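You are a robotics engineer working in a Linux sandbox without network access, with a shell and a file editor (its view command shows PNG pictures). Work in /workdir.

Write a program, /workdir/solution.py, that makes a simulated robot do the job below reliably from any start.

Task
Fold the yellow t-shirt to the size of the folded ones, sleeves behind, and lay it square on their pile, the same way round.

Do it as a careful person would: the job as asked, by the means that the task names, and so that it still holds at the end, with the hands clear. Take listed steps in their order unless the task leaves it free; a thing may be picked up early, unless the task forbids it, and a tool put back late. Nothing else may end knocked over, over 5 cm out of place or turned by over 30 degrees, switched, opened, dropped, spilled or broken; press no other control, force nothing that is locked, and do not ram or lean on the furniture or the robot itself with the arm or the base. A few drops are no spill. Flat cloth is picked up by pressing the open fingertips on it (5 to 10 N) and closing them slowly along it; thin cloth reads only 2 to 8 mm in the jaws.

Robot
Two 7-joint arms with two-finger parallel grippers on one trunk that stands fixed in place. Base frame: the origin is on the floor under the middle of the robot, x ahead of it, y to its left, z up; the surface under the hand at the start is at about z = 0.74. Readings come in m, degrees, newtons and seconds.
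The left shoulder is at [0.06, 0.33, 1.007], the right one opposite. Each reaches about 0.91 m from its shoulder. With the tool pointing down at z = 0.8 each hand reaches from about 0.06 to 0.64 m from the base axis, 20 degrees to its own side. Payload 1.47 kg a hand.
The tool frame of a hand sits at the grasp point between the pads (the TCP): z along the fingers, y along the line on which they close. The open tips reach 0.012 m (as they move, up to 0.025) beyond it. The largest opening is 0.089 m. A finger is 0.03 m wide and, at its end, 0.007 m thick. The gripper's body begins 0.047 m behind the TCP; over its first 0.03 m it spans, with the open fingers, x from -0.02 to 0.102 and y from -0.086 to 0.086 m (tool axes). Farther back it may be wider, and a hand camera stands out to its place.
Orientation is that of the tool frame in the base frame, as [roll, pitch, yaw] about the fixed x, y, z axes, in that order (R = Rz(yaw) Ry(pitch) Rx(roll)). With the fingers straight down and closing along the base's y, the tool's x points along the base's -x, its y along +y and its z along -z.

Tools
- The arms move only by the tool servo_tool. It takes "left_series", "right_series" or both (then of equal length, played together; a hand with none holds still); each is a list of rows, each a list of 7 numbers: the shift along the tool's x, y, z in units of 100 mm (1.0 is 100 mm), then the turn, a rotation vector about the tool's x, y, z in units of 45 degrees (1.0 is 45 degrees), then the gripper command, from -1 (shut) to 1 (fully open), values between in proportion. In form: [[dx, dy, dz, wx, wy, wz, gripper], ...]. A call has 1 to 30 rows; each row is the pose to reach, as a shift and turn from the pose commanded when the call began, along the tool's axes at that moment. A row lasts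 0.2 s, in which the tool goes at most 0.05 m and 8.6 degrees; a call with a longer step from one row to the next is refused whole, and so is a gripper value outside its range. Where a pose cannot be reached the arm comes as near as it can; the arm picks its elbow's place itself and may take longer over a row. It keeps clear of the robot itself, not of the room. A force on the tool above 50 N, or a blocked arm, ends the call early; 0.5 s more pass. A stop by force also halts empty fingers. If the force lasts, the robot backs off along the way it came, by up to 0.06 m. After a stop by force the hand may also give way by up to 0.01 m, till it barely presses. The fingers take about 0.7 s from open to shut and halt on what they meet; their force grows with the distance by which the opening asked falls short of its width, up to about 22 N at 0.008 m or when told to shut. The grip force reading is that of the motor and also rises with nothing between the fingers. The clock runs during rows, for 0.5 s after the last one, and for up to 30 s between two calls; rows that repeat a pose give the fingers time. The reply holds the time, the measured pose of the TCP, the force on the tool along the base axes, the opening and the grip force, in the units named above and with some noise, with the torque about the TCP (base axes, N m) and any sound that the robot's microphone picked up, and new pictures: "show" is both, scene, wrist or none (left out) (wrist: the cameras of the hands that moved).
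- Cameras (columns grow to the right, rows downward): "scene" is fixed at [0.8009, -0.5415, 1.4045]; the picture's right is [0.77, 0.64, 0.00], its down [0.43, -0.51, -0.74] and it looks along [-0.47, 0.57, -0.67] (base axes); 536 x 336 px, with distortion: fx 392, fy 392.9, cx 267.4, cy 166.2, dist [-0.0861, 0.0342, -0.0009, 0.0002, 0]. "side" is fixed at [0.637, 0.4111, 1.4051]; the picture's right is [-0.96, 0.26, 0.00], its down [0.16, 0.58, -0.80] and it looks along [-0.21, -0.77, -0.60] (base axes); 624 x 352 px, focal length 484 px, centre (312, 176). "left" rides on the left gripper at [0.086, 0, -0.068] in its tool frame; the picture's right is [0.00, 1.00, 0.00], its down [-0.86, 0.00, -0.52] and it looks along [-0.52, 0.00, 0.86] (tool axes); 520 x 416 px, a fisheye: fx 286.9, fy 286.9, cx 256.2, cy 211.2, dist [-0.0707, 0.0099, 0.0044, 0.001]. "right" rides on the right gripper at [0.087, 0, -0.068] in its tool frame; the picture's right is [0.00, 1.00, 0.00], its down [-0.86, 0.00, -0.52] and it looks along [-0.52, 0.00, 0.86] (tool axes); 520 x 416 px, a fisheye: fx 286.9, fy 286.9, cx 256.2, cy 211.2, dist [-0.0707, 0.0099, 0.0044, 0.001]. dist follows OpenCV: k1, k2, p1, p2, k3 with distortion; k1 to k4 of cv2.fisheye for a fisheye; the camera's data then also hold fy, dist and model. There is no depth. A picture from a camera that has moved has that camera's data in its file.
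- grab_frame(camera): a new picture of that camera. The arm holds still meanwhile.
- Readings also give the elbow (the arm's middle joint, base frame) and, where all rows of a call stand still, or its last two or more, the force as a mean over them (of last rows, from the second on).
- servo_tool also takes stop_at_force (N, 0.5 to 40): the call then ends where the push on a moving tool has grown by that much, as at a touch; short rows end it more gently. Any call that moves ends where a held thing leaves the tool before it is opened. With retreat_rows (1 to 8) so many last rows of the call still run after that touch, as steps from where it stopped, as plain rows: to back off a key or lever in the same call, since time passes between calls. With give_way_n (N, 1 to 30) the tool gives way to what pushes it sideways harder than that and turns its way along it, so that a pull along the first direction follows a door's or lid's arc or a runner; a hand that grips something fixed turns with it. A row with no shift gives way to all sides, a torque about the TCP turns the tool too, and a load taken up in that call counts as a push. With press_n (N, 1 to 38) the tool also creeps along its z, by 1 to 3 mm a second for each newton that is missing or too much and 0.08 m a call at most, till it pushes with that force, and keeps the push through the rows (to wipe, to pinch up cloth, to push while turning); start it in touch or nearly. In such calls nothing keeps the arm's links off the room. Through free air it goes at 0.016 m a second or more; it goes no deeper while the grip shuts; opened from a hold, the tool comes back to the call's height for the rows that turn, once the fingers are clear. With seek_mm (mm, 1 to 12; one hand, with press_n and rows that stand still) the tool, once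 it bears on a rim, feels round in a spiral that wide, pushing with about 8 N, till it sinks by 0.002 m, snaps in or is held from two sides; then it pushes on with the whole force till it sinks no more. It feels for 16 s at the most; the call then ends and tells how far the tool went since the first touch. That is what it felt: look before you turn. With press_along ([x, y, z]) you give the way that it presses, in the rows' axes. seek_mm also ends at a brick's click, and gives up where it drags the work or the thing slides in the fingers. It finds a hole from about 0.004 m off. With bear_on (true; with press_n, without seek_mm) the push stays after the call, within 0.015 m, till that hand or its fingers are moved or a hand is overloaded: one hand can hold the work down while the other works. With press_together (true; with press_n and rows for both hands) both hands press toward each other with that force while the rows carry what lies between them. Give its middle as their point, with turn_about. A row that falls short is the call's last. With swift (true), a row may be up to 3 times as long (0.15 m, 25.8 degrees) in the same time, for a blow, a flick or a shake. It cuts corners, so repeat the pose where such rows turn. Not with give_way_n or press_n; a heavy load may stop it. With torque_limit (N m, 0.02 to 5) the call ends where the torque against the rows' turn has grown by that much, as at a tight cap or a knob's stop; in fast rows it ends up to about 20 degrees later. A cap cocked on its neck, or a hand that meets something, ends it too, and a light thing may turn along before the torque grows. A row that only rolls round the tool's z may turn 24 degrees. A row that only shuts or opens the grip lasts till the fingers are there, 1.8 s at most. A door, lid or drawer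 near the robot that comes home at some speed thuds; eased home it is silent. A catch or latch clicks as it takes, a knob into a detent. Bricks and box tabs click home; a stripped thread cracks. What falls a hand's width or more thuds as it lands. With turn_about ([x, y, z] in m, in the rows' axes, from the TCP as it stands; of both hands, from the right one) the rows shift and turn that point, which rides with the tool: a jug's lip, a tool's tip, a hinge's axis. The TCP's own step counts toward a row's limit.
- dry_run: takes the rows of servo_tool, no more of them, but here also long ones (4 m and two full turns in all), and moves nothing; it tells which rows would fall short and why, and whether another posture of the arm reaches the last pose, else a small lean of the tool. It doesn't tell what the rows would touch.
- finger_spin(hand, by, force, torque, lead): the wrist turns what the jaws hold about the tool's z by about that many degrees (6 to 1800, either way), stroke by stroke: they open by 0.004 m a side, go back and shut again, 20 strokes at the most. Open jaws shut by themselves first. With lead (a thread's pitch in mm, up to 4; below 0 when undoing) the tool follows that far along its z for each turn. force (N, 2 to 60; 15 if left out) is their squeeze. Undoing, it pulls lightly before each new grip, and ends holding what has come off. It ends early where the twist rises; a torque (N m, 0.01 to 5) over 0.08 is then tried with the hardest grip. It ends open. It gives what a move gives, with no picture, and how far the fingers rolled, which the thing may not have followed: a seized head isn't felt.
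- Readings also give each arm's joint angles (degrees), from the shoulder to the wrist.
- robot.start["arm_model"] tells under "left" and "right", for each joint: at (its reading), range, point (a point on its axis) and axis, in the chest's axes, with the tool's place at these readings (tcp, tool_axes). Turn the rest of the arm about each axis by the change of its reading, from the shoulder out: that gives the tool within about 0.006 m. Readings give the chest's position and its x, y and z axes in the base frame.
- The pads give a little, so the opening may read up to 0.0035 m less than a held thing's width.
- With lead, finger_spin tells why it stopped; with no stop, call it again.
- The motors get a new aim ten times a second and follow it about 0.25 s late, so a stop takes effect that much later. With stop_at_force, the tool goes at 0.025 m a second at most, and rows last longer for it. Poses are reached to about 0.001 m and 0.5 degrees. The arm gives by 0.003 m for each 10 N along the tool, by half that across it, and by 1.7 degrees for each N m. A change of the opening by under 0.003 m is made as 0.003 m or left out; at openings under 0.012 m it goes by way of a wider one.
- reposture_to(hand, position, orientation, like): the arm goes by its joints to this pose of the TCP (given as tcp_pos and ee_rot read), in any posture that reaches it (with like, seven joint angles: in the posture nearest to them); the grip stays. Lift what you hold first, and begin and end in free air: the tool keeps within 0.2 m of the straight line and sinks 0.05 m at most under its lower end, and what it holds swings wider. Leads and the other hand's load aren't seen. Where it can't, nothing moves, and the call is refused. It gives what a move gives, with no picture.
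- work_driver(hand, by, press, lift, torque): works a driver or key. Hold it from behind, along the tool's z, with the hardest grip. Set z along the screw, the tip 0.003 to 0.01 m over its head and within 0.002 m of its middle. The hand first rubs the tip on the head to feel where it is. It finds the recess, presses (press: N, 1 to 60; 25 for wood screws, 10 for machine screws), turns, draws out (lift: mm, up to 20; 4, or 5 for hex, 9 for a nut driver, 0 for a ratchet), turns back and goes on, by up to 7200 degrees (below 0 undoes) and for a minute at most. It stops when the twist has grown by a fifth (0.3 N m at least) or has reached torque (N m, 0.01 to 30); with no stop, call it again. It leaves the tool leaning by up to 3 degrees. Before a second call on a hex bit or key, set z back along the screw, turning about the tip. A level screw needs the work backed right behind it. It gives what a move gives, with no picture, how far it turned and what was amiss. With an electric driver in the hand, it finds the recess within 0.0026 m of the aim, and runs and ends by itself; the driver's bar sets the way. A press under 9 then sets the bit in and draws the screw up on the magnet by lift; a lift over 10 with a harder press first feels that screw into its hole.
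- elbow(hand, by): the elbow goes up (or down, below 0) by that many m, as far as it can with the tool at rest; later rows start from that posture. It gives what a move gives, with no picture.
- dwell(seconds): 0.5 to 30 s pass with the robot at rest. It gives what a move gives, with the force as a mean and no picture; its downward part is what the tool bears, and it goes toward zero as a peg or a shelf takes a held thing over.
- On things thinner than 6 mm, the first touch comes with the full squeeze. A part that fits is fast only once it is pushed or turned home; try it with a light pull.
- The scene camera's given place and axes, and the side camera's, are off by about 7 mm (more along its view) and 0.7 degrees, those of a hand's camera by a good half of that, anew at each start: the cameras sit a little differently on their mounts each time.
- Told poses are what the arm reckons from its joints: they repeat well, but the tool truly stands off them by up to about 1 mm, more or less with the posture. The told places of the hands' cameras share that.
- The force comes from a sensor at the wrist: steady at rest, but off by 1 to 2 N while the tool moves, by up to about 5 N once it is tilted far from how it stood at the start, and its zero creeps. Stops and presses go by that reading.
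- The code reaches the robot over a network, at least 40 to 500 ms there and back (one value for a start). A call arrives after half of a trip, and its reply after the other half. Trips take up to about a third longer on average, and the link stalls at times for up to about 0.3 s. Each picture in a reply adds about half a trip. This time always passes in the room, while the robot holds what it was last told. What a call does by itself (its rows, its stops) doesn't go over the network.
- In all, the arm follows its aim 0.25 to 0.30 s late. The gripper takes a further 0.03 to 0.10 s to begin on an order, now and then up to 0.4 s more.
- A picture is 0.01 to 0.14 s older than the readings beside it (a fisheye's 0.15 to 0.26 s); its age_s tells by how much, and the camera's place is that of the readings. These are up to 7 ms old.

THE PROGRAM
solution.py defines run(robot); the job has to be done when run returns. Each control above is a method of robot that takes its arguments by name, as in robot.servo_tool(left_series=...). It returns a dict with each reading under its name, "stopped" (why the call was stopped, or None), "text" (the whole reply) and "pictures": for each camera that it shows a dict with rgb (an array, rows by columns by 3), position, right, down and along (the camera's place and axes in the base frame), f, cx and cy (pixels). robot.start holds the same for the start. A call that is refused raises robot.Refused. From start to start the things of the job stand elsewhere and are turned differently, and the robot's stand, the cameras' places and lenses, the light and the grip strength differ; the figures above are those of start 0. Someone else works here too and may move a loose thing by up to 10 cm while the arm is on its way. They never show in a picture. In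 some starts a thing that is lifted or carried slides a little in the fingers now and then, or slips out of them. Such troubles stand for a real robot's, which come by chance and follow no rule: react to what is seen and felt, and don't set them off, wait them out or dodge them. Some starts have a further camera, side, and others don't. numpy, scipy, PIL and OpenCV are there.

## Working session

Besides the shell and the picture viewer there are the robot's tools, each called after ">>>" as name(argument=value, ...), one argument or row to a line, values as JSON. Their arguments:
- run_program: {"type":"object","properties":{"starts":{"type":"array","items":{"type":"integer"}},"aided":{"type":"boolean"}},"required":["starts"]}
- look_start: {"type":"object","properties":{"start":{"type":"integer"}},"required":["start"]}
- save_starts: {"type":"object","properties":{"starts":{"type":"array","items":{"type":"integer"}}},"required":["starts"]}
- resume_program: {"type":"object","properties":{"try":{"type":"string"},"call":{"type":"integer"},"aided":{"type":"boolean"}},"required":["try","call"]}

Start 0 reads:
clock: 0.0
left_tcp_pos: [0.3864, 0.0682, 1.0688]
left_ee_rot: [180.0, 0.0, -180.0]
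left_contact_force: [0.0, 0.0, 0.0]
left_torque: [0.0, 0.0, 0.0]
left_grip_width: 0.0887
left_grasp_force: 0.1
left_joint angles: [39.9, -11.8, -1.1, 112.7, -0.2, 79.1, -141.0]
left_elbow: [0.0541, 0.336, 1.3049]
right_tcp_pos: [0.3792, -0.2648, 1.076]
right_ee_rot: [179.9, 0.1, 180.0]
right_contact_force: [0.0, 0.0, 0.0]
right_torque: [0.0, 0.0, 0.0]
right_grip_width: 0.0887
right_grasp_force: 0.0
right_joint angles: [73.3, -44.9, -40.7, 125.0, -27.4, 91.8, -139.0]
right_elbow: [0.0411, -0.5112, 1.2428]
chest position: [-0.0001, 0.0001, 1.0072]
chest axes: [[1.0, 0.0, 0.0], [0.0, 1.0, 0.0], [0.0, 0.0, 1.0]]
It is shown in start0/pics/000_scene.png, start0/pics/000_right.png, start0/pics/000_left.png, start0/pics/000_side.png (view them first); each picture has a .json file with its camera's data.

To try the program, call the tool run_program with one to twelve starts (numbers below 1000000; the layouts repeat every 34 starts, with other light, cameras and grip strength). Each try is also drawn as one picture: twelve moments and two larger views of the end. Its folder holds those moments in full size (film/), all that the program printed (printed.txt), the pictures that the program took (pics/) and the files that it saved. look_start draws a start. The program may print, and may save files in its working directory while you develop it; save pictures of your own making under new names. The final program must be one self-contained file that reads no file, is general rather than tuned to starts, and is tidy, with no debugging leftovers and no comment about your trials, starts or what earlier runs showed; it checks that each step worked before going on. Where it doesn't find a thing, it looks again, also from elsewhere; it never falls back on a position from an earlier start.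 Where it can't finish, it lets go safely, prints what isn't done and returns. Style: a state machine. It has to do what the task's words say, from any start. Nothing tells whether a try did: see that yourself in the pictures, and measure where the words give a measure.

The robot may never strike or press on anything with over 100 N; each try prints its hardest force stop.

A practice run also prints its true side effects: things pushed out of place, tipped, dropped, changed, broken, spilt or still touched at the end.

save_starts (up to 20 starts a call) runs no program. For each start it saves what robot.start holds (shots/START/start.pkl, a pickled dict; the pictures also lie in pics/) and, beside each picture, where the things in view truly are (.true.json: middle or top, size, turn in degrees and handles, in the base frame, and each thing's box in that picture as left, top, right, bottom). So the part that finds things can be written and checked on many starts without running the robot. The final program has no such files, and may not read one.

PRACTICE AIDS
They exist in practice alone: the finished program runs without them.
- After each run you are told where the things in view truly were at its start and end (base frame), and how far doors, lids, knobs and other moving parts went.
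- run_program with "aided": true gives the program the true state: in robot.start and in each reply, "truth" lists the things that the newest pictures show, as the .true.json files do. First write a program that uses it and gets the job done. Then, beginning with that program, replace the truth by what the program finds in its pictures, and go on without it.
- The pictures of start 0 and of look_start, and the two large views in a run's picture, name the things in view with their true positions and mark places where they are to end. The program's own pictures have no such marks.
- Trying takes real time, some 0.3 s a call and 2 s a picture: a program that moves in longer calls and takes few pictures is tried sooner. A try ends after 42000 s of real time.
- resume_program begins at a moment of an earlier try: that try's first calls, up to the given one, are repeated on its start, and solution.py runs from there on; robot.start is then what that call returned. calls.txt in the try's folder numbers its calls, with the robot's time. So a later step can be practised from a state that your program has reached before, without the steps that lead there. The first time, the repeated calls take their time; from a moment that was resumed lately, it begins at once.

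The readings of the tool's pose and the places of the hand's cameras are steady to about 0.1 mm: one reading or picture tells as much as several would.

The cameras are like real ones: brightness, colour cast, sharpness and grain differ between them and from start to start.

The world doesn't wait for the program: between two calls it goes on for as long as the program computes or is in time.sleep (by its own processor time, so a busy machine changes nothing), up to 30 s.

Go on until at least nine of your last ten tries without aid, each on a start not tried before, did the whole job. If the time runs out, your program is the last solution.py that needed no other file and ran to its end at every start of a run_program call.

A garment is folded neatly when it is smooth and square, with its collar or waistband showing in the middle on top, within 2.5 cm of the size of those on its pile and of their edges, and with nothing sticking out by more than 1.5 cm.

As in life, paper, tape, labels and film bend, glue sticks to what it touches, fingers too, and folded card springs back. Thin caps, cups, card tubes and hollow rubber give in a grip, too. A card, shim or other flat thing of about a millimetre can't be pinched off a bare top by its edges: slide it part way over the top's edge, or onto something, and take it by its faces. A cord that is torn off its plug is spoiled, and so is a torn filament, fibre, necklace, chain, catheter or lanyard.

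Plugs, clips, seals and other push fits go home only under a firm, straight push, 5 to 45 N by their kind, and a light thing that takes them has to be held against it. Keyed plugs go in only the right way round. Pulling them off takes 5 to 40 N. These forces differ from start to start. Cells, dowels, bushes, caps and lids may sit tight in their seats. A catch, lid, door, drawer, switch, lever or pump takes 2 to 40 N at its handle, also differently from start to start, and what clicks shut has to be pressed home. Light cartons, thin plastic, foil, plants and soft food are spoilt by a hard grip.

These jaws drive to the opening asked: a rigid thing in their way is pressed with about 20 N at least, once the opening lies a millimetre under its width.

```bash
cd /workdir; ls -laR . | head -50; cat start0/pics/*.json; nproc; free -g; python3 -V
```

```text
.:
total 16
drwxr-xr-x  4 agent agent 4096 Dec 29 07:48 .
drwxr-xr-x 22 root  root  4096 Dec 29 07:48 ..
drwxr-xr-x  2 agent agent 4096 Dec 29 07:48 pics
drwxr-xr-x  3 agent agent 4096 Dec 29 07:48 start0

./pics:
total 8
drwxr-xr-x 2 agent agent 4096 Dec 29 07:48 .
drwxr-xr-x 4 agent agent 4096 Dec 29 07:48 ..

./start0:
total 12
drwxr-xr-x 3 agent agent 4096 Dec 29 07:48 .
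drwxr-xr-x 4 agent agent 4096 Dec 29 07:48 ..
drwxr-xr-x 2 agent agent 4096 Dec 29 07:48 pics

./start0/pics:
total 1124
drwxr-xr-x 2 agent agent   4096 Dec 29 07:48 .
drwxr-xr-x 3 agent agent   4096 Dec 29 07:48 ..
-rw-r--r-- 1 agent agent    271 Jan  1  1970 000_left.json
-rw-r--r-- 1 agent agent 274026 Jan  1  1970 000_left.png
-rw-r--r-- 1 agent agent    268 Jan  1  1970 000_right.json
-rw-r--r-- 1 agent agent 275445 Jan  1  1970 000_right.png
-rw-r--r-- 1 agent agent    275 Jan  1  1970 000_scene.json
-rw-r--r-- 1 agent agent 238263 Jan  1  1970 000_scene.png
-rw-r--r-- 1 agent agent    196 Jan  1  1970 000_side.json
-rw-r--r-- 1 agent agent 329984 Jan  1  1970 000_side.png
{"position": [0.2999, 0.0688, 1.1371], "right": [-0.0002, 1.0, -0.0013], "down": [0.8555, 0.0008, 0.5177], "along": [0.5177, -0.001, -0.8555], "f": 286.9, "cx": 256.2, "cy": 211.2, "fy": 286.9, "dist": [-0.0707, 0.0099, 0.0044, 0.001], "model": "fisheye", "age_s": 0.256}{"position": [0.2923, -0.264, 1.144], "right": [0.0012, 1.0, 0.0005], "down": [0.855, -0.0013, 0.5186], "along": [0.5186, -0.0002, -0.855], "f": 286.9, "cx": 256.2, "cy": 211.2, "fy": 286.9, "dist": [-0.0707, 0.0099, 0.0044, 0.001], "model": "fisheye", "age_s": 0.207}{"position": [0.8009, -0.5415, 1.4045], "right": [0.7693, 0.6389, 0.0], "down": [0.4272, -0.5144, -0.7435], "along": [-0.475, 0.572, -0.6687], "f": 392.0, "cx": 267.4, "cy": 166.2, "fy": 392.9, "dist": [-0.0861, 0.0342, -0.0009, 0.0002, 0], "model": "radial", "age_s": 0.119}{"position": [0.637, 0.4111, 1.4051], "right": [-0.965, 0.2622, 0.0], "down": [0.1564, 0.5756, -0.8027], "along": [-0.2104, -0.7746, -0.5964], "f": 483.6, "cx": 312.0, "cy": 176.0, "age_s": 0.117}2
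               total        used        free      shared  buff/cache   available
Mem:               3           0           3           0           0           3
Swap:              0           0           0
Python 3.13.15
```

View /workdir/start0/pics/000_scene.png

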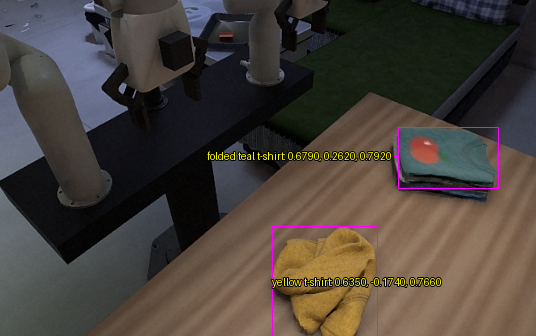

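View /workdir/start0/pics/000_side.png

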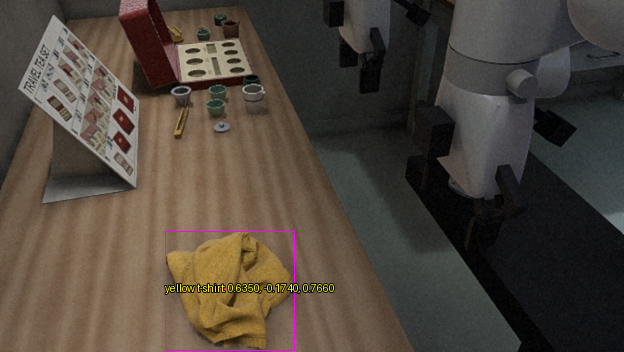

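View /workdir/start0/pics/000_left.png

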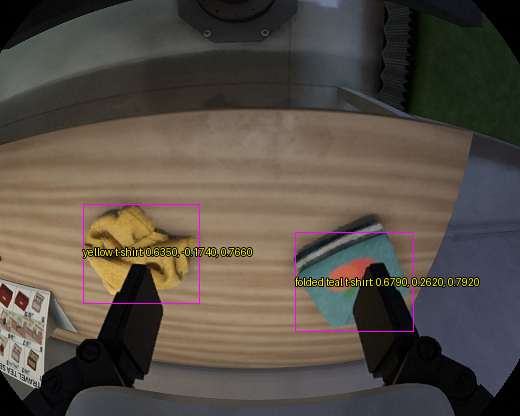

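View /workdir/start0/pics/000_right.png

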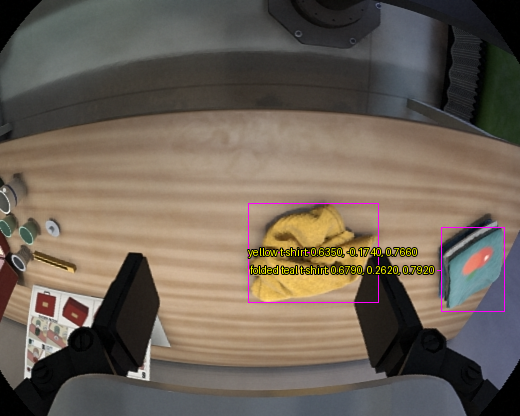

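>>> save_starts(
  starts=[0,1,2,3,4,5,6,7,8,9,10,11,12,13,14,15,16],
)

```text
shots/0: start.pkl, pics/000_scene.true.json, pics/000_right.true.json, pics/000_left.true.json, pics/000_side.true.json
shots/1: start.pkl, pics/000_scene.true.json, pics/000_right.true.json, pics/000_left.true.json, pics/000_side.true.json
shots/2: start.pkl, pics/000_scene.true.json, pics/000_right.true.json, pics/000_left.true.json, pics/000_side.true.json
shots/3: start.pkl, pics/000_scene.true.json, pics/000_right.true.json, pics/000_left.true.json, pics/000_side.true.json
shots/4: start.pkl, pics/000_scene.true.json, pics/000_right.true.json, pics/000_left.true.json, pics/000_side.true.json
shots/5: start.pkl, pics/000_scene.true.json, pics/000_right.true.json, pics/000_left.true.json, pics/000_side.true.json
shots/6: start.pkl, pics/000_scene.true.json, pics/000_right.true.json, pics/000_left.true.json, pics/000_side.true.json
shots/7: start.pkl, pics/000_scene.true.json, pics/000_right.true.json, pics/000_left.true.json, pics/000_side.true.json
shots/8: start.pkl, pics/000_scene.true.json, pics/000_right.true.json, pics/000_left.true.json, pics/000_side.true.json
shots/9: start.pkl, pics/000_scene.true.json, pics/000_right.true.json, pics/000_left.true.json, pics/000_side.true.json
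shots/10: start.pkl, pics/000_scene.true.json, pics/000_right.true.json, pics/000_left.true.json, pics/000_side.true.json
shots/11: start.pkl, pics/000_scene.true.json, pics/000_right.true.json, pics/000_left.true.json, pics/000_side.true.json
shots/12: start.pkl, pics/000_scene.true.json, pics/000_right.true.json, pics/000_left.true.json, pics/000_side.true.json
shots/13: start.pkl, pics/000_scene.true.json, pics/000_right.true.json, pics/000_left.true.json, pics/000_side.true.json
shots/14: start.pkl, pics/000_scene.true.json, pics/000_right.true.json, pics/000_left.true.json, pics/000_side.true.json
shots/15: start.pkl, pics/000_scene.true.json, pics/000_right.true.json, pics/000_left.true.json, pics/000_side.true.json
shots/16: start.pkl, pics/000_scene.true.json, pics/000_right.true.json, pics/000_left.true.json, pics/000_side.true.json
```

```bash
cd /workdir; ls shots/0 shots/0/pics; cat shots/0/pics/*.true.json; echo; python3 -c "
import pickle,numpy as np
d=pickle.load(open('shots/0/start.pkl','rb'))
for k,v in d.items():
    if k=='pictures':
        for c,p in v.items(): print(c,{a:(b if a!='rgb' else b.shape) for a,b in p.items()})
    else: print(k,':',v)
"; pip list 2>/dev/null; which gcc g++ cc clang rustc
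```

```text
shots/0:
pics
start.pkl

shots/0/pics:
000_left.json
000_left.png
000_left.true.json
000_right.json
000_right.png
000_right.true.json
000_scene.json
000_scene.png
000_scene.true.json
000_side.json
000_side.png
000_side.true.json
{"time_s": 0.0, "things": [{"name": "yellow t-shirt", "centre": [0.635, -0.174, 0.766], "corners": [[0.668, -0.064, 0.748], [0.523, -0.14, 0.745], [0.574, -0.254, 0.771], [0.736, -0.264, 0.747]], "top_z": 0.813, "own_corners": [[0.653, -0.18, 0.741], [0.618, -0.123, 0.741], [0.596, -0.088, 0.745], [0.703, -0.246, 0.741]], "lies_open": 0.24, "neck": [0.633, -0.059, 0.741], "box": [83, 204, 199, 303]}, {"name": "folded teal t-shirt", "centre": [0.679, 0.262, 0.792], "size": [0.189, 0.229, 0.021], "yaw": -59.0, "tilt": 0, "foot_top_z": [0.782, 0.802], "box": [295, 232, 413, 331]}]}{"time_s": 0.0, "things": [{"name": "yellow t-shirt", "centre": [0.635, -0.174, 0.766], "corners": [[0.668, -0.064, 0.748], [0.523, -0.14, 0.745], [0.574, -0.254, 0.771], [0.736, -0.264, 0.747]], "top_z": 0.813, "own_corners": [[0.653, -0.18, 0.741], [0.618, -0.123, 0.741], [0.596, -0.088, 0.745], [0.703, -0.246, 0.741]], "lies_open": 0.24, "neck": [0.633, -0.059, 0.741], "box": [248, 203, 378, 302]}, {"name": "folded teal t-shirt", "centre": [0.679, 0.262, 0.792], "size": [0.189, 0.229, 0.021], "yaw": -59.0, "tilt": 0, "foot_top_z": [0.782, 0.802], "box": [441, 227, 504, 311]}]}{"time_s": 0.0, "things": [{"name": "yellow t-shirt", "centre": [0.635, -0.174, 0.766], "corners": [[0.668, -0.064, 0.748], [0.523, -0.14, 0.745], [0.574, -0.254, 0.771], [0.736, -0.264, 0.747]], "top_z": 0.813, "own_corners": [[0.653, -0.18, 0.741], [0.618, -0.123, 0.741], [0.596, -0.088, 0.745], [0.703, -0.246, 0.741]], "lies_open": 0.24, "neck": [0.633, -0.059, 0.741], "box": [272,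 226, 377, 343]}, {"name": "folded teal t-shirt", "centre": [0.679, 0.262, 0.792], "size": [0.189, 0.229, 0.021], "yaw": -59.0, "tilt": 0, "foot_top_z": [0.782, 0.802], "box": [398, 127, 498, 188]}]}{"time_s": 0.0, "things": [{"name": "yellow t-shirt", "centre": [0.635, -0.174, 0.766], "corners": [[0.668, -0.064, 0.748], [0.523, -0.14, 0.745], [0.574, -0.254, 0.771], [0.736, -0.264, 0.747]], "top_z": 0.813, "own_corners": [[0.653, -0.18, 0.741], [0.618, -0.123, 0.741], [0.596, -0.088, 0.745], [0.703, -0.246, 0.741]], "lies_open": 0.24, "neck": [0.633, -0.059, 0.741], "box": [165, 231, 294, 350]}, {"name": "folded teal t-shirt", "centre": [0.679, 0.262, 0.792], "size": [0.189, 0.229, 0.021], "yaw": -59.0, "tilt": 0, "foot_top_z": [0.782, 0.802]}]}
stopped : None
text : clock: 0.0
left_tcp_pos: [0.3864, 0.0682, 1.0688]
left_ee_rot: [180.0, 0.0, -180.0]
left_contact_force: [0.0, 0.0, 0.0]
left_torque: [0.0, 0.0, 0.0]
left_grip_width: 0.0887
left_grasp_force: 0.1
left_joint angles: [39.9, -11.8, -1.1, 112.7, -0.2, 79.1, -141.0]
left_elbow: [0.0541, 0.336, 1.3049]
right_tcp_pos: [0.3792, -0.2648, 1.076]
right_ee_rot: [179.9, 0.1, 180.0]
right_contact_force: [0.0, 0.0, 0.0]
right_torque: [0.0, 0.0, 0.0]
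right_grip_width: 0.0887
right_grasp_force: 0.0
right_joint angles: [73.3, -44.9, -40.7, 125.0, -27.4, 91.8, -139.0]
right_elbow: [0.0411, -0.5112, 1.2428]
chest position: [-0.0001, 0.0001, 1.0072]
chest axes: [[1.0, 0.0, 0.0], [0.0, 1.0, 0.0], [0.0, 0.0, 1.0]]
clock : 0.0
left_tcp_pos : [0.3864, 0.0682, 1.0688]
left_ee_rot : [180.0, 0.0, -180.0]
left_contact_force : [0.0, 0.0, 0.0]
left_torque : [0.0, 0.0, 0.0]
left_grip_width : 0.0887
left_grasp_force : 0.1
left_joint angles : [39.9, -11.8, -1.1, 112.7, -0.2, 79.1, -141.0]
left_elbow : [0.0541, 0.336, 1.3049]
right_tcp_pos : [0.3792, -0.2648, 1.076]
right_ee_rot : [179.9, 0.1, 180.0]
right_contact_force : [0.0, 0.0, 0.0]
right_torque : [0.0, 0.0, 0.0]
right_grip_width : 0.0887
right_grasp_force : 0.0
right_joint angles : [73.3, -44.9, -40.7, 125.0, -27.4, 91.8, -139.0]
right_elbow : [0.0411, -0.5112, 1.2428]
chest position : [-0.0001, 0.0001, 1.0072]
chest axes : [[1.0, 0.0, 0.0], [0.0, 1.0, 0.0], [0.0, 0.0, 1.0]]
scene {'position': array([ 0.8009, -0.5415,  1.4045]), 'right': array([0.7693, 0.6389, 0.    ]), 'down': array([ 0.4272, -0.5144, -0.7435]), 'along': array([-0.475 ,  0.572 , -0.6687]), 'f': 392.0, 'cx': 267.4, 'cy': 166.2, 'fy': 392.9, 'dist': array([-0.0861,  0.0342, -0.0009,  0.0002,  0.    ]), 'model': 'radial', 'age_s': 0.119, 'rgb': (336, 536, 3)}
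right {'position': array([ 0.2923, -0.264 ,  1.144 ]), 'right': array([1.2e-03, 1.0e+00, 5.0e-04]), 'down': array([ 0.855 , -0.0013,  0.5186]), 'along': array([ 5.186e-01, -2.000e-04, -8.550e-01]), 'f': 286.9, 'cx': 256.2, 'cy': 211.2, 'fy': 286.9, 'dist': array([-0.0707,  0.0099,  0.0044,  0.001 ]), 'model': 'fisheye', 'age_s': 0.207, 'rgb': (416, 520, 3)}
left {'position': array([0.2999, 0.0688, 1.1371]), 'right': array([-2.0e-04,  1.0e+00, -1.3e-03]), 'down': array([8.555e-01, 8.000e-04, 5.177e-01]), 'along': array([ 0.5177, -0.001 , -0.8555]), 'f': 286.9, 'cx': 256.2, 'cy': 211.2, 'fy': 286.9, 'dist': array([-0.0707,  0.0099,  0.0044,  0.001 ]), 'model': 'fisheye', 'age_s': 0.256, 'rgb': (416, 520, 3)}
side {'position': array([0.637 , 0.4111, 1.4051]), 'right': array([-0.965 ,  0.2622,  0.    ]), 'down': array([ 0.1564,  0.5756, -0.8027]), 'along': array([-0.2104, -0.7746, -0.5964]), 'f': 483.6, 'cx': 312.0, 'cy': 176.0, 'age_s': 0.117, 'rgb': (352, 624, 3)}
arm_model : {'left': {'at': [39.94, -11.81, -1.05, 112.74, -0.23, 79.06, -141.02], 'range': [[-175.0, 175.0], [-116.0, 118.0], [-175.0, 175.0], [-3.0, 181.0], [-175.0, 175.0], [-95.0, 178.0], [-175.0, 175.0]], 'point': [[0.06, 0.33, 0.0], [0.06, 0.33, 0.0], [0.014, 0.3685, 0.2868], [0.0541, 0.3362, 0.2975], [0.3272, 0.1158, 0.3087], [0.3272, 0.1158, 0.3087], [0.3863, 0.068, 0.2117]], 'axis': [[0.0, 0.0, -1.0], [0.642, 0.7667, 0.0], [0.1569, -0.1313, -0.9788], [0.6281, 0.7781, -0.0038], [-0.7636, 0.6172, 0.1897], [0.6287, 0.7777, 0.0002], [-0.0002, 0.0, 1.0]], 'slides': [False, False, False, False, False, False, False], 'tcp': [0.3863, 0.0681, 0.0619], 'tool_axes': [[-1.0, -0.0005, -0.0002], [-0.0005, 1.0, 0.0], [0.0002, 0.0, -1.0]]}, 'right': {'at': [73.32, -44.93, -40.68, 124.95, -27.39, 91.78, -138.96], 'range':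 [[-175.0, 175.0], [-116.0, 118.0], [-175.0, 175.0], [-3.0, 181.0], [-175.0, 175.0], [-95.0, 178.0], [-175.0, 175.0]], 'point': [[0.06, -0.33, 0.0], [0.06, -0.33, 0.0], [0.0006, -0.5282, 0.2074], [0.0415, -0.511, 0.2356], [0.3215, -0.3149, 0.3157], [0.3215, -0.3149, 0.3157], [0.379, -0.2648, 0.2189]], 'axis': [[0.0, 0.0, 1.0], [-0.9579, 0.2869, 0.0], [-0.2027, -0.6765, 0.708], [-0.5941, 0.6597, 0.4603], [0.7542, 0.6558, 0.0334], [-0.6562, 0.7546, 0.0006], [0.0014, 0.002, -1.0]], 'slides': [False, False, False, False, False, False, False], 'tcp': [0.3792, -0.2645, 0.0691], 'tool_axes': [[-1.0, 0.0005, -0.0014], [0.0005, 1.0, 0.002], [0.0014, 0.002, -1.0]]}}which: no gcc in (/usr/local/sbin:/usr/local/bin:/usr/sbin:/usr/bin:/sbin:/bin)
which: no g++ in (/usr/local/sbin:/usr/local/bin:/usr/sbin:/usr/bin:/sbin:/bin)
which: no cc in (/usr/local/sbin:/usr/local/bin:/usr/sbin:/usr/bin:/sbin:/bin)
which: no clang in (/usr/local/sbin:/usr/local/bin:/usr/sbin:/usr/bin:/sbin:/bin)
which: no rustc in (/usr/local/sbin:/usr/local/bin:/usr/sbin:/usr/bin:/sbin:/bin)
```

```bash
cd /workdir; python3 -c "
import importlib.metadata as m
print([(d.name,d.version) for d in m.distributions()])"
mkdir -p tools v; cat > tools/sheet.py <<'E'
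import sys,cv2,numpy as np
def sheet(ims,cols,out,scale=1.0,labels=None):
    ims=[cv2.imread(i) if isinstance(i,str) else i for i in ims]
    ims=[i if i is not None else np.zeros((10,10,3),np.uint8) for i in ims]
    ims=[cv2.resize(i,None,fx=scale,fy=scale,interpolation=cv2.INTER_AREA if scale<1 else cv2.INTER_CUBIC) for i in ims]
    h=max(i.shape[0] for i in ims);w=max(i.shape[1] for i in ims)
    rows=(len(ims)+cols-1)//cols
    S=np.zeros((rows*h,cols*w,3),np.uint8)
    for k,i in enumerate(ims):
        if i.ndim==2:i=cv2.cvtColor(i,cv2.COLOR_GRAY2BGR)
        S[k//cols*h:k//cols*h+i.shape[0],k%cols*w:k%cols*w+i.shape[1]]=i
        if labels: cv2.putText(S,str(labels[k]),(k%cols*w+3,k//cols*h+16),0,0.5,(255,255,0),1,cv2.LINE_AA)
    cv2.imwrite(out,S)
if __name__=='__main__':
    sheet(sys.argv[4:],int(sys.argv[2]),sys.argv[1],float(sys.argv[3]),[f.split('/')[-1][:-4] for f in sys.argv[4:]])
E
python3 - <<'E'
import sys;sys.path.insert(0,'tools')
from sheet import sheet
import json,pickle,glob
sheet([f'shots/{i}/pics/000_left.png' for i in range(1,17)],4,'v/a.png',0.9,list(range(1,17)))
sheet([f'shots/{i}/pics/000_scene.png' for i in range(1,17)],4,'v/b.png',0.9,list(range(1,17)))
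for i in range(17):
    d=pickle.load(open(f'shots/{i}/start.pkl','rb'))
    t=json.load(open(f'shots/{i}/pics/000_left.true.json'))
    print(i,list(d['pictures']),d['left_tcp_pos'],d['right_tcp_pos'],d['chest position'],d['pictures']['scene']['position'])
    for th in t['things']:
        print('   ',{k:v for k,v in th.items() if k not in('box','corners','own_corners','neck')})
E
```

```text
[('opencv-python-headless', '4.12.0.88'), ('PyOpenGL', '3.1.10'), ('scipy', '1.16.1'), ('pillow', '12.3.0'), ('fsspec', '2024.12.0'), ('numpy', '2.3.5'), ('absl-py', '2.2.2'), ('glfw', '2.10.0'), ('mujoco', '3.10.0'), ('etils', '1.12.0'), ('typing_extensions', '4.15.0'), ('importlib_resources', '6.4.4'), ('zipp', '3.21.0')]
0 ['scene', 'right', 'left', 'side'] [0.3864, 0.0682, 1.0688] [0.3792, -0.2648, 1.076] [-0.0001, 0.0001, 1.0072] [ 0.8009 -0.5415  1.4045]
    {'name': 'yellow t-shirt', 'centre': [0.635, -0.174, 0.766], 'top_z': 0.813, 'lies_open': 0.24}
    {'name': 'folded teal t-shirt', 'centre': [0.679, 0.262, 0.792], 'size': [0.189, 0.229, 0.021], 'yaw': -59.0, 'tilt': 0, 'foot_top_z': [0.782, 0.802]}
1 ['scene', 'right', 'left', 'side'] [0.4627, 0.0194, 1.0815] [0.4665, -0.3256, 1.0053] [0.0, -0.0, 1.007] [0.7131 0.3315 1.2857]
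    {'name': 'yellow t-shirt', 'centre': [0.471, -0.211, 0.766], 'top_z': 0.813, 'lies_open': 0.24}
    {'name': 'folded teal t-shirt', 'centre': [0.505, 0.253, 0.792], 'size': [0.189, 0.229, 0.021], 'yaw': -72.0, 'tilt': 0, 'foot_top_z': [0.782, 0.802]}
    {'name': 'folded cream t-shirt', 'centre': [0.504, 0.252, 0.771], 'size': [0.189, 0.229, 0.021], 'yaw': -71.0, 'tilt': 0, 'foot_top_z': [0.758, 0.783]}
    {'name': 'folded blue t-shirt', 'centre': [0.512, 0.251, 0.75], 'size': [0.189, 0.229, 0.021], 'yaw': -73.0, 'tilt': 0, 'foot_top_z': [0.738, 0.762]}
    {'name': 'caddy stopper', 'centre': [0.43, -0.66, 0.75], 'size': [0.043, 0.043, 0.021], 'yaw': -90.0, 'tilt': 0, 'foot_top_z': [0.74, 0.761]}
2 ['scene', 'right', 'left', 'side'] [0.3904, -0.0286, 1.0562] [0.3685, -0.3849, 1.0976] [0.0001, 0.0, 1.007] [ 0.7873 -0.6971  1.3809]
    {'name': 'yellow t-shirt', 'centre': [0.647, -0.276, 0.766], 'top_z': 0.813, 'lies_open': 0.24}
    {'name': 'folded teal t-shirt', 'centre': [0.554, 0.166, 0.792], 'size': [0.189, 0.229, 0.021], 'yaw': -68.0, 'tilt': 0, 'foot_top_z': [0.782, 0.802]}
    {'name': 'folded cream t-shirt', 'centre': [0.553, 0.161, 0.771], 'size': [0.189, 0.229, 0.021], 'yaw': -67.0, 'tilt': 0, 'foot_top_z': [0.758, 0.783]}
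    {'name': 'folded blue t-shirt', 'centre': [0.561, 0.161, 0.75], 'size': [0.189, 0.229, 0.021], 'yaw': -69.0, 'tilt': 0, 'foot_top_z': [0.738, 0.762]}
3 ['scene', 'right', 'left', 'side'] [0.3598, 0.1541, 1.0909] [0.4312, -0.2677, 1.0614] [-0.0001, 0.0002, 1.007] [ 0.7733 -0.4114  1.4317]
    {'name': 'yellow t-shirt', 'centre': [0.558, -0.082, 0.766], 'top_z': 0.813, 'lies_open': 0.24}
    {'name': 'folded teal t-shirt', 'centre': [0.565, 0.345, 0.792], 'size': [0.189, 0.229, 0.021], 'yaw': -113.0, 'tilt': 0, 'foot_top_z': [0.782, 0.802]}
    {'name': 'folded cream t-shirt', 'centre': [0.562, 0.347, 0.771], 'size': [0.189, 0.229, 0.021], 'yaw': -112.0, 'tilt': 0, 'foot_top_z': [0.758, 0.783]}
    {'name': 'caddy stopper', 'centre': [0.43, -0.56, 0.75], 'size': [0.043, 0.043, 0.021], 'yaw': -90.0, 'tilt': 0, 'foot_top_z': [0.74, 0.761]}
    {'name': 'folded blue t-shirt', 'centre': [0.565, 0.341, 0.75], 'size': [0.189, 0.229, 0.021], 'yaw': -114.0, 'tilt': 0, 'foot_top_z': [0.738, 0.762]}
4 ['scene', 'right', 'left', 'side'] [0.5296, 0.0142, 1.0028] [0.3802, -0.2632, 1.0867] [-0.0001, 0.0001, 1.0069] [ 0.9214 -0.2917  1.4635]
    {'name': 'yellow t-shirt', 'centre': [0.656, -0.154, 0.766], 'top_z': 0.813, 'lies_open': 0.24}
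    {'name': 'folded teal t-shirt', 'centre': [0.563, 0.226, 0.792], 'size': [0.189, 0.229, 0.021], 'yaw': -111.0, 'tilt': 0, 'foot_top_z': [0.782, 0.802]}
    {'name': 'folded cream t-shirt', 'centre': [0.56, 0.226, 0.771], 'size': [0.189, 0.229, 0.021], 'yaw': -110.0, 'tilt': 0, 'foot_top_z': [0.758, 0.783]}
    {'name': 'folded blue t-shirt', 'centre': [0.564, 0.22, 0.75], 'size': [0.189, 0.229, 0.021], 'yaw': -112.0, 'tilt': 0, 'foot_top_z': [0.738, 0.762]}
5 ['scene', 'right', 'left', 'side'] [0.3824, 0.0852, 1.1008] [0.4084, -0.2177, 1.0454] [-0.0, -0.0, 1.0071] [0.7678 0.2076 1.4819]
    {'name': 'yellow t-shirt', 'centre': [0.615, -0.118, 0.766], 'top_z': 0.813, 'lies_open': 0.24}
    {'name': 'folded teal t-shirt', 'centre': [0.48, 0.294, 0.792], 'size': [0.189, 0.229, 0.021], 'yaw': -81.0, 'tilt': 0, 'foot_top_z': [0.782, 0.802]}
    {'name': 'folded cream t-shirt', 'centre': [0.48, 0.299, 0.771], 'size': [0.189, 0.229, 0.021], 'yaw': -80.0, 'tilt': 0, 'foot_top_z': [0.758, 0.783]}
    {'name': 'folded blue t-shirt', 'centre': [0.488, 0.294, 0.75], 'size': [0.189, 0.229, 0.021], 'yaw': -83.0, 'tilt': 0, 'foot_top_z': [0.738, 0.762]}
6 ['scene', 'right', 'left', 'side'] [0.4202, 0.1932, 1.0818] [0.3705, -0.1275, 1.0775] [-0.0002, 0.0, 1.007] [0.7759 0.5794 1.2917]
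    {'name': 'yellow t-shirt', 'centre': [0.614, -0.045, 0.766], 'top_z': 0.813, 'lies_open': 0.24}
    {'name': 'folded teal t-shirt', 'centre': [0.58, 0.321, 0.792], 'size': [0.189, 0.229, 0.021], 'yaw': -105.0, 'tilt': 0, 'foot_top_z': [0.782, 0.802]}
    {'name': 'folded cream t-shirt', 'centre': [0.577, 0.316, 0.771], 'size': [0.189, 0.229, 0.021], 'yaw': -104.0, 'tilt': 0, 'foot_top_z': [0.758, 0.783]}
    {'name': 'folded blue t-shirt', 'centre': [0.582, 0.311, 0.75], 'size': [0.189, 0.229, 0.021], 'yaw': -107.0, 'tilt': 0, 'foot_top_z': [0.738, 0.762]}
7 ['scene', 'right', 'left', 'side'] [0.3822, 0.0884, 1.0793] [0.411, -0.2129, 1.072] [0.0, 0.0001, 1.0069] [ 0.8547 -0.5027  1.3016]
    {'name': 'yellow t-shirt', 'centre': [0.615, -0.16, 0.766], 'top_z': 0.813, 'lies_open': 0.24}
    {'name': 'folded teal t-shirt', 'centre': [0.595, 0.185, 0.792], 'size': [0.189, 0.229, 0.021], 'yaw': -93.0, 'tilt': 0, 'foot_top_z': [0.782, 0.802]}
    {'name': 'folded cream t-shirt', 'centre': [0.594, 0.183, 0.771], 'size': [0.189, 0.229, 0.021], 'yaw': -92.0, 'tilt': 0, 'foot_top_z': [0.758, 0.783]}
    {'name': 'folded blue t-shirt', 'centre': [0.599, 0.175, 0.75], 'size': [0.189, 0.229, 0.021], 'yaw': -95.0, 'tilt': 0, 'foot_top_z': [0.738, 0.762]}
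8 ['scene', 'right', 'left', 'side'] [0.4627, 0.0027, 1.0787] [0.4329, -0.4722, 0.9961] [-0.0, -0.0002, 1.0069] [ 0.8232 -0.6585  1.3468]
    {'name': 'yellow t-shirt', 'centre': [0.475, -0.199, 0.766], 'top_z': 0.813, 'lies_open': 0.24}
    {'name': 'folded teal t-shirt', 'centre': [0.485, 0.18, 0.792], 'size': [0.189, 0.229, 0.021], 'yaw': -106.0, 'tilt': 0, 'foot_top_z': [0.782, 0.802]}
    {'name': 'caddy stopper', 'centre': [0.43, -0.71, 0.75], 'size': [0.043, 0.043, 0.021], 'yaw': -90.0, 'tilt': 0, 'foot_top_z': [0.74, 0.761]}
    {'name': 'folded cream t-shirt', 'centre': [0.483, 0.176, 0.771], 'size': [0.189, 0.229, 0.021], 'yaw': -105.0, 'tilt': 0, 'foot_top_z': [0.758, 0.783]}
    {'name': 'folded blue t-shirt', 'centre': [0.487, 0.171, 0.75], 'size': [0.189, 0.229, 0.021], 'yaw': -108.0, 'tilt': 0, 'foot_top_z': [0.738, 0.762]}
    {'name': 'bamboo tongs', 'centre': [0.53, -0.76, 0.748], 'size': [0.14, 0.016, 0.016], 'yaw': -102.0, 'tilt': 0, 'foot_top_z': [0.74, 0.756]}
    {'name': 'small tea cup', 'centre': [0.435, -0.79, 0.758], 'size': [0.05, 0.05, 0.036], 'yaw': -90.0, 'tilt': 0, 'foot_top_z': [0.74, 0.776]}
    {'name': 'porcelain jug', 'centre': [0.326, -0.787, 0.774], 'size': [0.056, 0.066, 0.067], 'yaw': -130.0, 'tilt': 0, 'foot_top_z': [0.74, 0.807]}
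    {'name': 'leaflet', 'centre': [0.739, -0.715, 0.873], 'size': [0.42, 0.193, 0.265], 'yaw': -90.0, 'tilt': 0, 'foot_top_z': [0.74, 1.005]}
9 ['scene', 'right', 'left', 'side'] [0.4328, 0.1649, 1.0245] [0.4113, -0.2119, 1.0628] [0.0, -0.0001, 1.007] [ 0.9183 -0.4355  1.3594]
    {'name': 'yellow t-shirt', 'centre': [0.611, -0.02, 0.766], 'top_z': 0.813, 'lies_open': 0.24}
    {'name': 'folded teal t-shirt', 'centre': [0.566, 0.305, 0.792], 'size': [0.189, 0.229, 0.021], 'yaw': -105.0, 'tilt': 0, 'foot_top_z': [0.782, 0.802]}
    {'name': 'folded cream t-shirt', 'centre': [0.563, 0.3, 0.771], 'size': [0.189, 0.229, 0.021], 'yaw': -104.0, 'tilt': 0, 'foot_top_z': [0.758, 0.783]}
    {'name': 'folded blue t-shirt', 'centre': [0.568, 0.295, 0.75], 'size': [0.189, 0.229, 0.021], 'yaw': -106.0, 'tilt': 0, 'foot_top_z': [0.738, 0.762]}
10 ['scene', 'right', 'left', 'side'] [0.3903, 0.037, 1.0698] [0.3743, -0.3361, 1.0778] [0.0, -0.0002, 1.007] [0.8086 0.2601 1.3543]
    {'name': 'yellow t-shirt', 'centre': [0.513, -0.234, 0.766], 'top_z': 0.813, 'lies_open': 0.24}
    {'name': 'folded teal t-shirt', 'centre': [0.502, 0.267, 0.792], 'size': [0.189, 0.229, 0.021], 'yaw': -59.0, 'tilt': 0, 'foot_top_z': [0.782, 0.802]}
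    {'name': 'folded cream t-shirt', 'centre': [0.5, 0.262, 0.771], 'size': [0.189, 0.229, 0.021], 'yaw': -58.0, 'tilt': 0, 'foot_top_z': [0.758, 0.783]}
    {'name': 'folded blue t-shirt', 'centre': [0.509, 0.26, 0.75], 'size': [0.189, 0.229, 0.021], 'yaw': -61.0, 'tilt': 0, 'foot_top_z': [0.738, 0.762]}
11 ['scene', 'right', 'left', 'side'] [0.4377, 0.1479, 1.0426] [0.4722, -0.2949, 1.0023] [0.0001, 0.0002, 1.0071] [ 0.7533 -0.4847  1.3693]
    {'name': 'yellow t-shirt', 'centre': [0.549, -0.008, 0.766], 'top_z': 0.813, 'lies_open': 0.24}
    {'name': 'caddy stopper', 'centre': [0.43, -0.56, 0.75], 'size': [0.043, 0.043, 0.021], 'yaw': -90.0, 'tilt': 0, 'foot_top_z': [0.74, 0.761]}
    {'name': 'folded teal t-shirt', 'centre': [0.52, 0.418, 0.792], 'size': [0.189, 0.229, 0.021], 'yaw': -117.0, 'tilt': 0, 'foot_top_z': [0.782, 0.802]}
    {'name': 'folded cream t-shirt', 'centre': [0.517, 0.423, 0.771], 'size': [0.189, 0.229, 0.021], 'yaw': -115.0, 'tilt': 0, 'foot_top_z': [0.758, 0.783]}
    {'name': 'bamboo tongs', 'centre': [0.53, -0.61, 0.748], 'size': [0.14, 0.016, 0.016], 'yaw': -102.0, 'tilt': 0, 'foot_top_z': [0.74, 0.756]}
    {'name': 'folded blue t-shirt', 'centre': [0.52, 0.415, 0.75], 'size': [0.189, 0.229, 0.021], 'yaw': -118.0, 'tilt': 0, 'foot_top_z': [0.738, 0.762]}
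    {'name': 'leaflet', 'centre': [0.739, -0.565, 0.873], 'size': [0.42, 0.193, 0.265], 'yaw': -90.0, 'tilt': 0, 'foot_top_z': [0.74, 1.005]}
    {'name': 'small tea cup', 'centre': [0.435, -0.64, 0.758], 'size': [0.05, 0.05, 0.036], 'yaw': -90.0, 'tilt': 0, 'foot_top_z': [0.74, 0.776]}
    {'name': 'porcelain jug', 'centre': [0.326, -0.637, 0.774], 'size': [0.056, 0.066, 0.067], 'yaw': -130.0, 'tilt': 0, 'foot_top_z': [0.74, 0.807]}
12 ['scene', 'right', 'left', 'side'] [0.4489, 0.1122, 1.016] [0.4345, -0.3104, 1.0038] [-0.0, 0.0001, 1.007] [0.7177 0.2297 1.4891]
    {'name': 'yellow t-shirt', 'centre': [0.647, -0.102, 0.766], 'top_z': 0.813, 'lies_open': 0.24}
    {'name': 'folded teal t-shirt', 'centre': [0.541, 0.306, 0.792], 'size': [0.189, 0.229, 0.021], 'yaw': -99.0, 'tilt': 0, 'foot_top_z': [0.782, 0.802]}
    {'name': 'folded cream t-shirt', 'centre': [0.54, 0.3, 0.771], 'size': [0.189, 0.229, 0.021], 'yaw': -98.0, 'tilt': 0, 'foot_top_z': [0.758, 0.783]}
    {'name': 'folded blue t-shirt', 'centre': [0.544, 0.292, 0.75], 'size': [0.189, 0.229, 0.021], 'yaw': -101.0, 'tilt': 0, 'foot_top_z': [0.738, 0.762]}
    {'name': 'caddy stopper', 'centre': [0.53, -0.61, 0.75], 'size': [0.043, 0.043, 0.021], 'yaw': -90.0, 'tilt': 0, 'foot_top_z': [0.74, 0.761]}
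    {'name': 'porcelain jug', 'centre': [0.426, -0.687, 0.774], 'size': [0.056, 0.066, 0.067], 'yaw': -130.0, 'tilt': 0, 'foot_top_z': [0.74, 0.807]}
13 ['scene', 'right', 'left', 'side'] [0.443, 0.1334, 1.0561] [0.4529, -0.2411, 1.0219] [0.0, 0.0, 1.007] [ 0.8622 -0.3212  1.4249]
    {'name': 'yellow t-shirt', 'centre': [0.566, -0.034, 0.766], 'top_z': 0.813, 'lies_open': 0.24}
    {'name': 'folded teal t-shirt', 'centre': [0.665, 0.324, 0.792], 'size': [0.189, 0.229, 0.021], 'yaw': -94.0, 'tilt': 0, 'foot_top_z': [0.782, 0.802]}
    {'name': 'folded cream t-shirt', 'centre': [0.663, 0.322, 0.771], 'size': [0.189, 0.229, 0.021], 'yaw': -93.0, 'tilt': 0, 'foot_top_z': [0.758, 0.783]}
    {'name': 'folded blue t-shirt', 'centre': [0.669, 0.314, 0.75], 'size': [0.189, 0.229, 0.021], 'yaw': -96.0, 'tilt': 0, 'foot_top_z': [0.738, 0.762]}
    {'name': 'caddy stopper', 'centre': [0.53, -0.56, 0.75], 'size': [0.043, 0.043, 0.021], 'yaw': -90.0, 'tilt': 0, 'foot_top_z': [0.74, 0.761]}
14 ['scene', 'right', 'left', 'side'] [0.446, 0.1249, 1.0461] [0.4597, -0.274, 1.0141] [-0.0001, -0.0, 1.007] [ 0.6398 -0.3946  1.4787]
    {'name': 'yellow t-shirt', 'centre': [0.458, -0.028, 0.766], 'top_z': 0.813, 'lies_open': 0.24}
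    {'name': 'folded teal t-shirt', 'centre': [0.405, 0.321, 0.792], 'size': [0.189, 0.229, 0.021], 'yaw': -96.0, 'tilt': 0, 'foot_top_z': [0.782, 0.802]}
    {'name': 'folded cream t-shirt', 'centre': [0.404, 0.317, 0.771], 'size': [0.189, 0.229, 0.021], 'yaw': -95.0, 'tilt': 0, 'foot_top_z': [0.758, 0.783]}
    {'name': 'folded blue t-shirt', 'centre': [0.409, 0.309, 0.75], 'size': [0.189, 0.229, 0.021], 'yaw': -98.0, 'tilt': 0, 'foot_top_z': [0.738, 0.762]}
    {'name': 'caddy stopper', 'centre': [0.43, -0.56, 0.75], 'size': [0.043, 0.043, 0.021], 'yaw': -90.0, 'tilt': 0, 'foot_top_z': [0.74, 0.761]}
    {'name': 'bamboo tongs', 'centre': [0.53, -0.61, 0.748], 'size': [0.14, 0.016, 0.016], 'yaw': -102.0, 'tilt': 0, 'foot_top_z': [0.74, 0.756]}
    {'name': 'leaflet', 'centre': [0.739, -0.565, 0.873], 'size': [0.42, 0.193, 0.265], 'yaw': -90.0, 'tilt': 0, 'foot_top_z': [0.74, 1.005]}
    {'name': 'small tea cup', 'centre': [0.435, -0.64, 0.758], 'size': [0.05, 0.05, 0.036], 'yaw': -90.0, 'tilt': 0, 'foot_top_z': [0.74, 0.776]}
15 ['scene', 'right', 'left', 'side'] [0.3739, 0.1153, 1.0896] [0.3933, -0.244, 1.0786] [0.0001, 0.0001, 1.007] [ 0.6544 -0.3696  1.4829]
    {'name': 'yellow t-shirt', 'centre': [0.474, -0.03, 0.766], 'top_z': 0.813, 'lies_open': 0.24}
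    {'name': 'folded teal t-shirt', 'centre': [0.508, 0.335, 0.792], 'size': [0.189, 0.229, 0.021], 'yaw': -60.0, 'tilt': 0, 'foot_top_z': [0.782, 0.802]}
    {'name': 'folded cream t-shirt', 'centre': [0.506, 0.33, 0.771], 'size': [0.189, 0.229, 0.021], 'yaw': -59.0, 'tilt': 0, 'foot_top_z': [0.758, 0.783]}
    {'name': 'folded blue t-shirt', 'centre': [0.515, 0.328, 0.75], 'size': [0.189, 0.229, 0.021], 'yaw': -62.0, 'tilt': 0, 'foot_top_z': [0.738, 0.762]}
16 ['scene', 'right', 'left', 'side'] [0.4563, 0.0757, 1.0394] [0.3907, -0.2478, 1.0725] [0.0, -0.0, 1.007] [ 0.8178 -0.4118  1.4515]
    {'name': 'yellow t-shirt', 'centre': [0.626, -0.198, 0.766], 'top_z': 0.813, 'lies_open': 0.24}
    {'name': 'folded teal t-shirt', 'centre': [0.526, 0.178, 0.792], 'size': [0.189, 0.229, 0.021], 'yaw': -83.0, 'tilt': 0, 'foot_top_z': [0.782, 0.802]}
    {'name': 'folded cream t-shirt', 'centre': [0.527, 0.183, 0.771], 'size': [0.189, 0.229, 0.021], 'yaw': -82.0, 'tilt': 0, 'foot_top_z': [0.758, 0.783]}
    {'name': 'folded blue t-shirt', 'centre': [0.534, 0.177, 0.75], 'size': [0.189, 0.229, 0.021], 'yaw': -85.0, 'tilt': 0, 'foot_top_z': [0.738, 0.762]}
```

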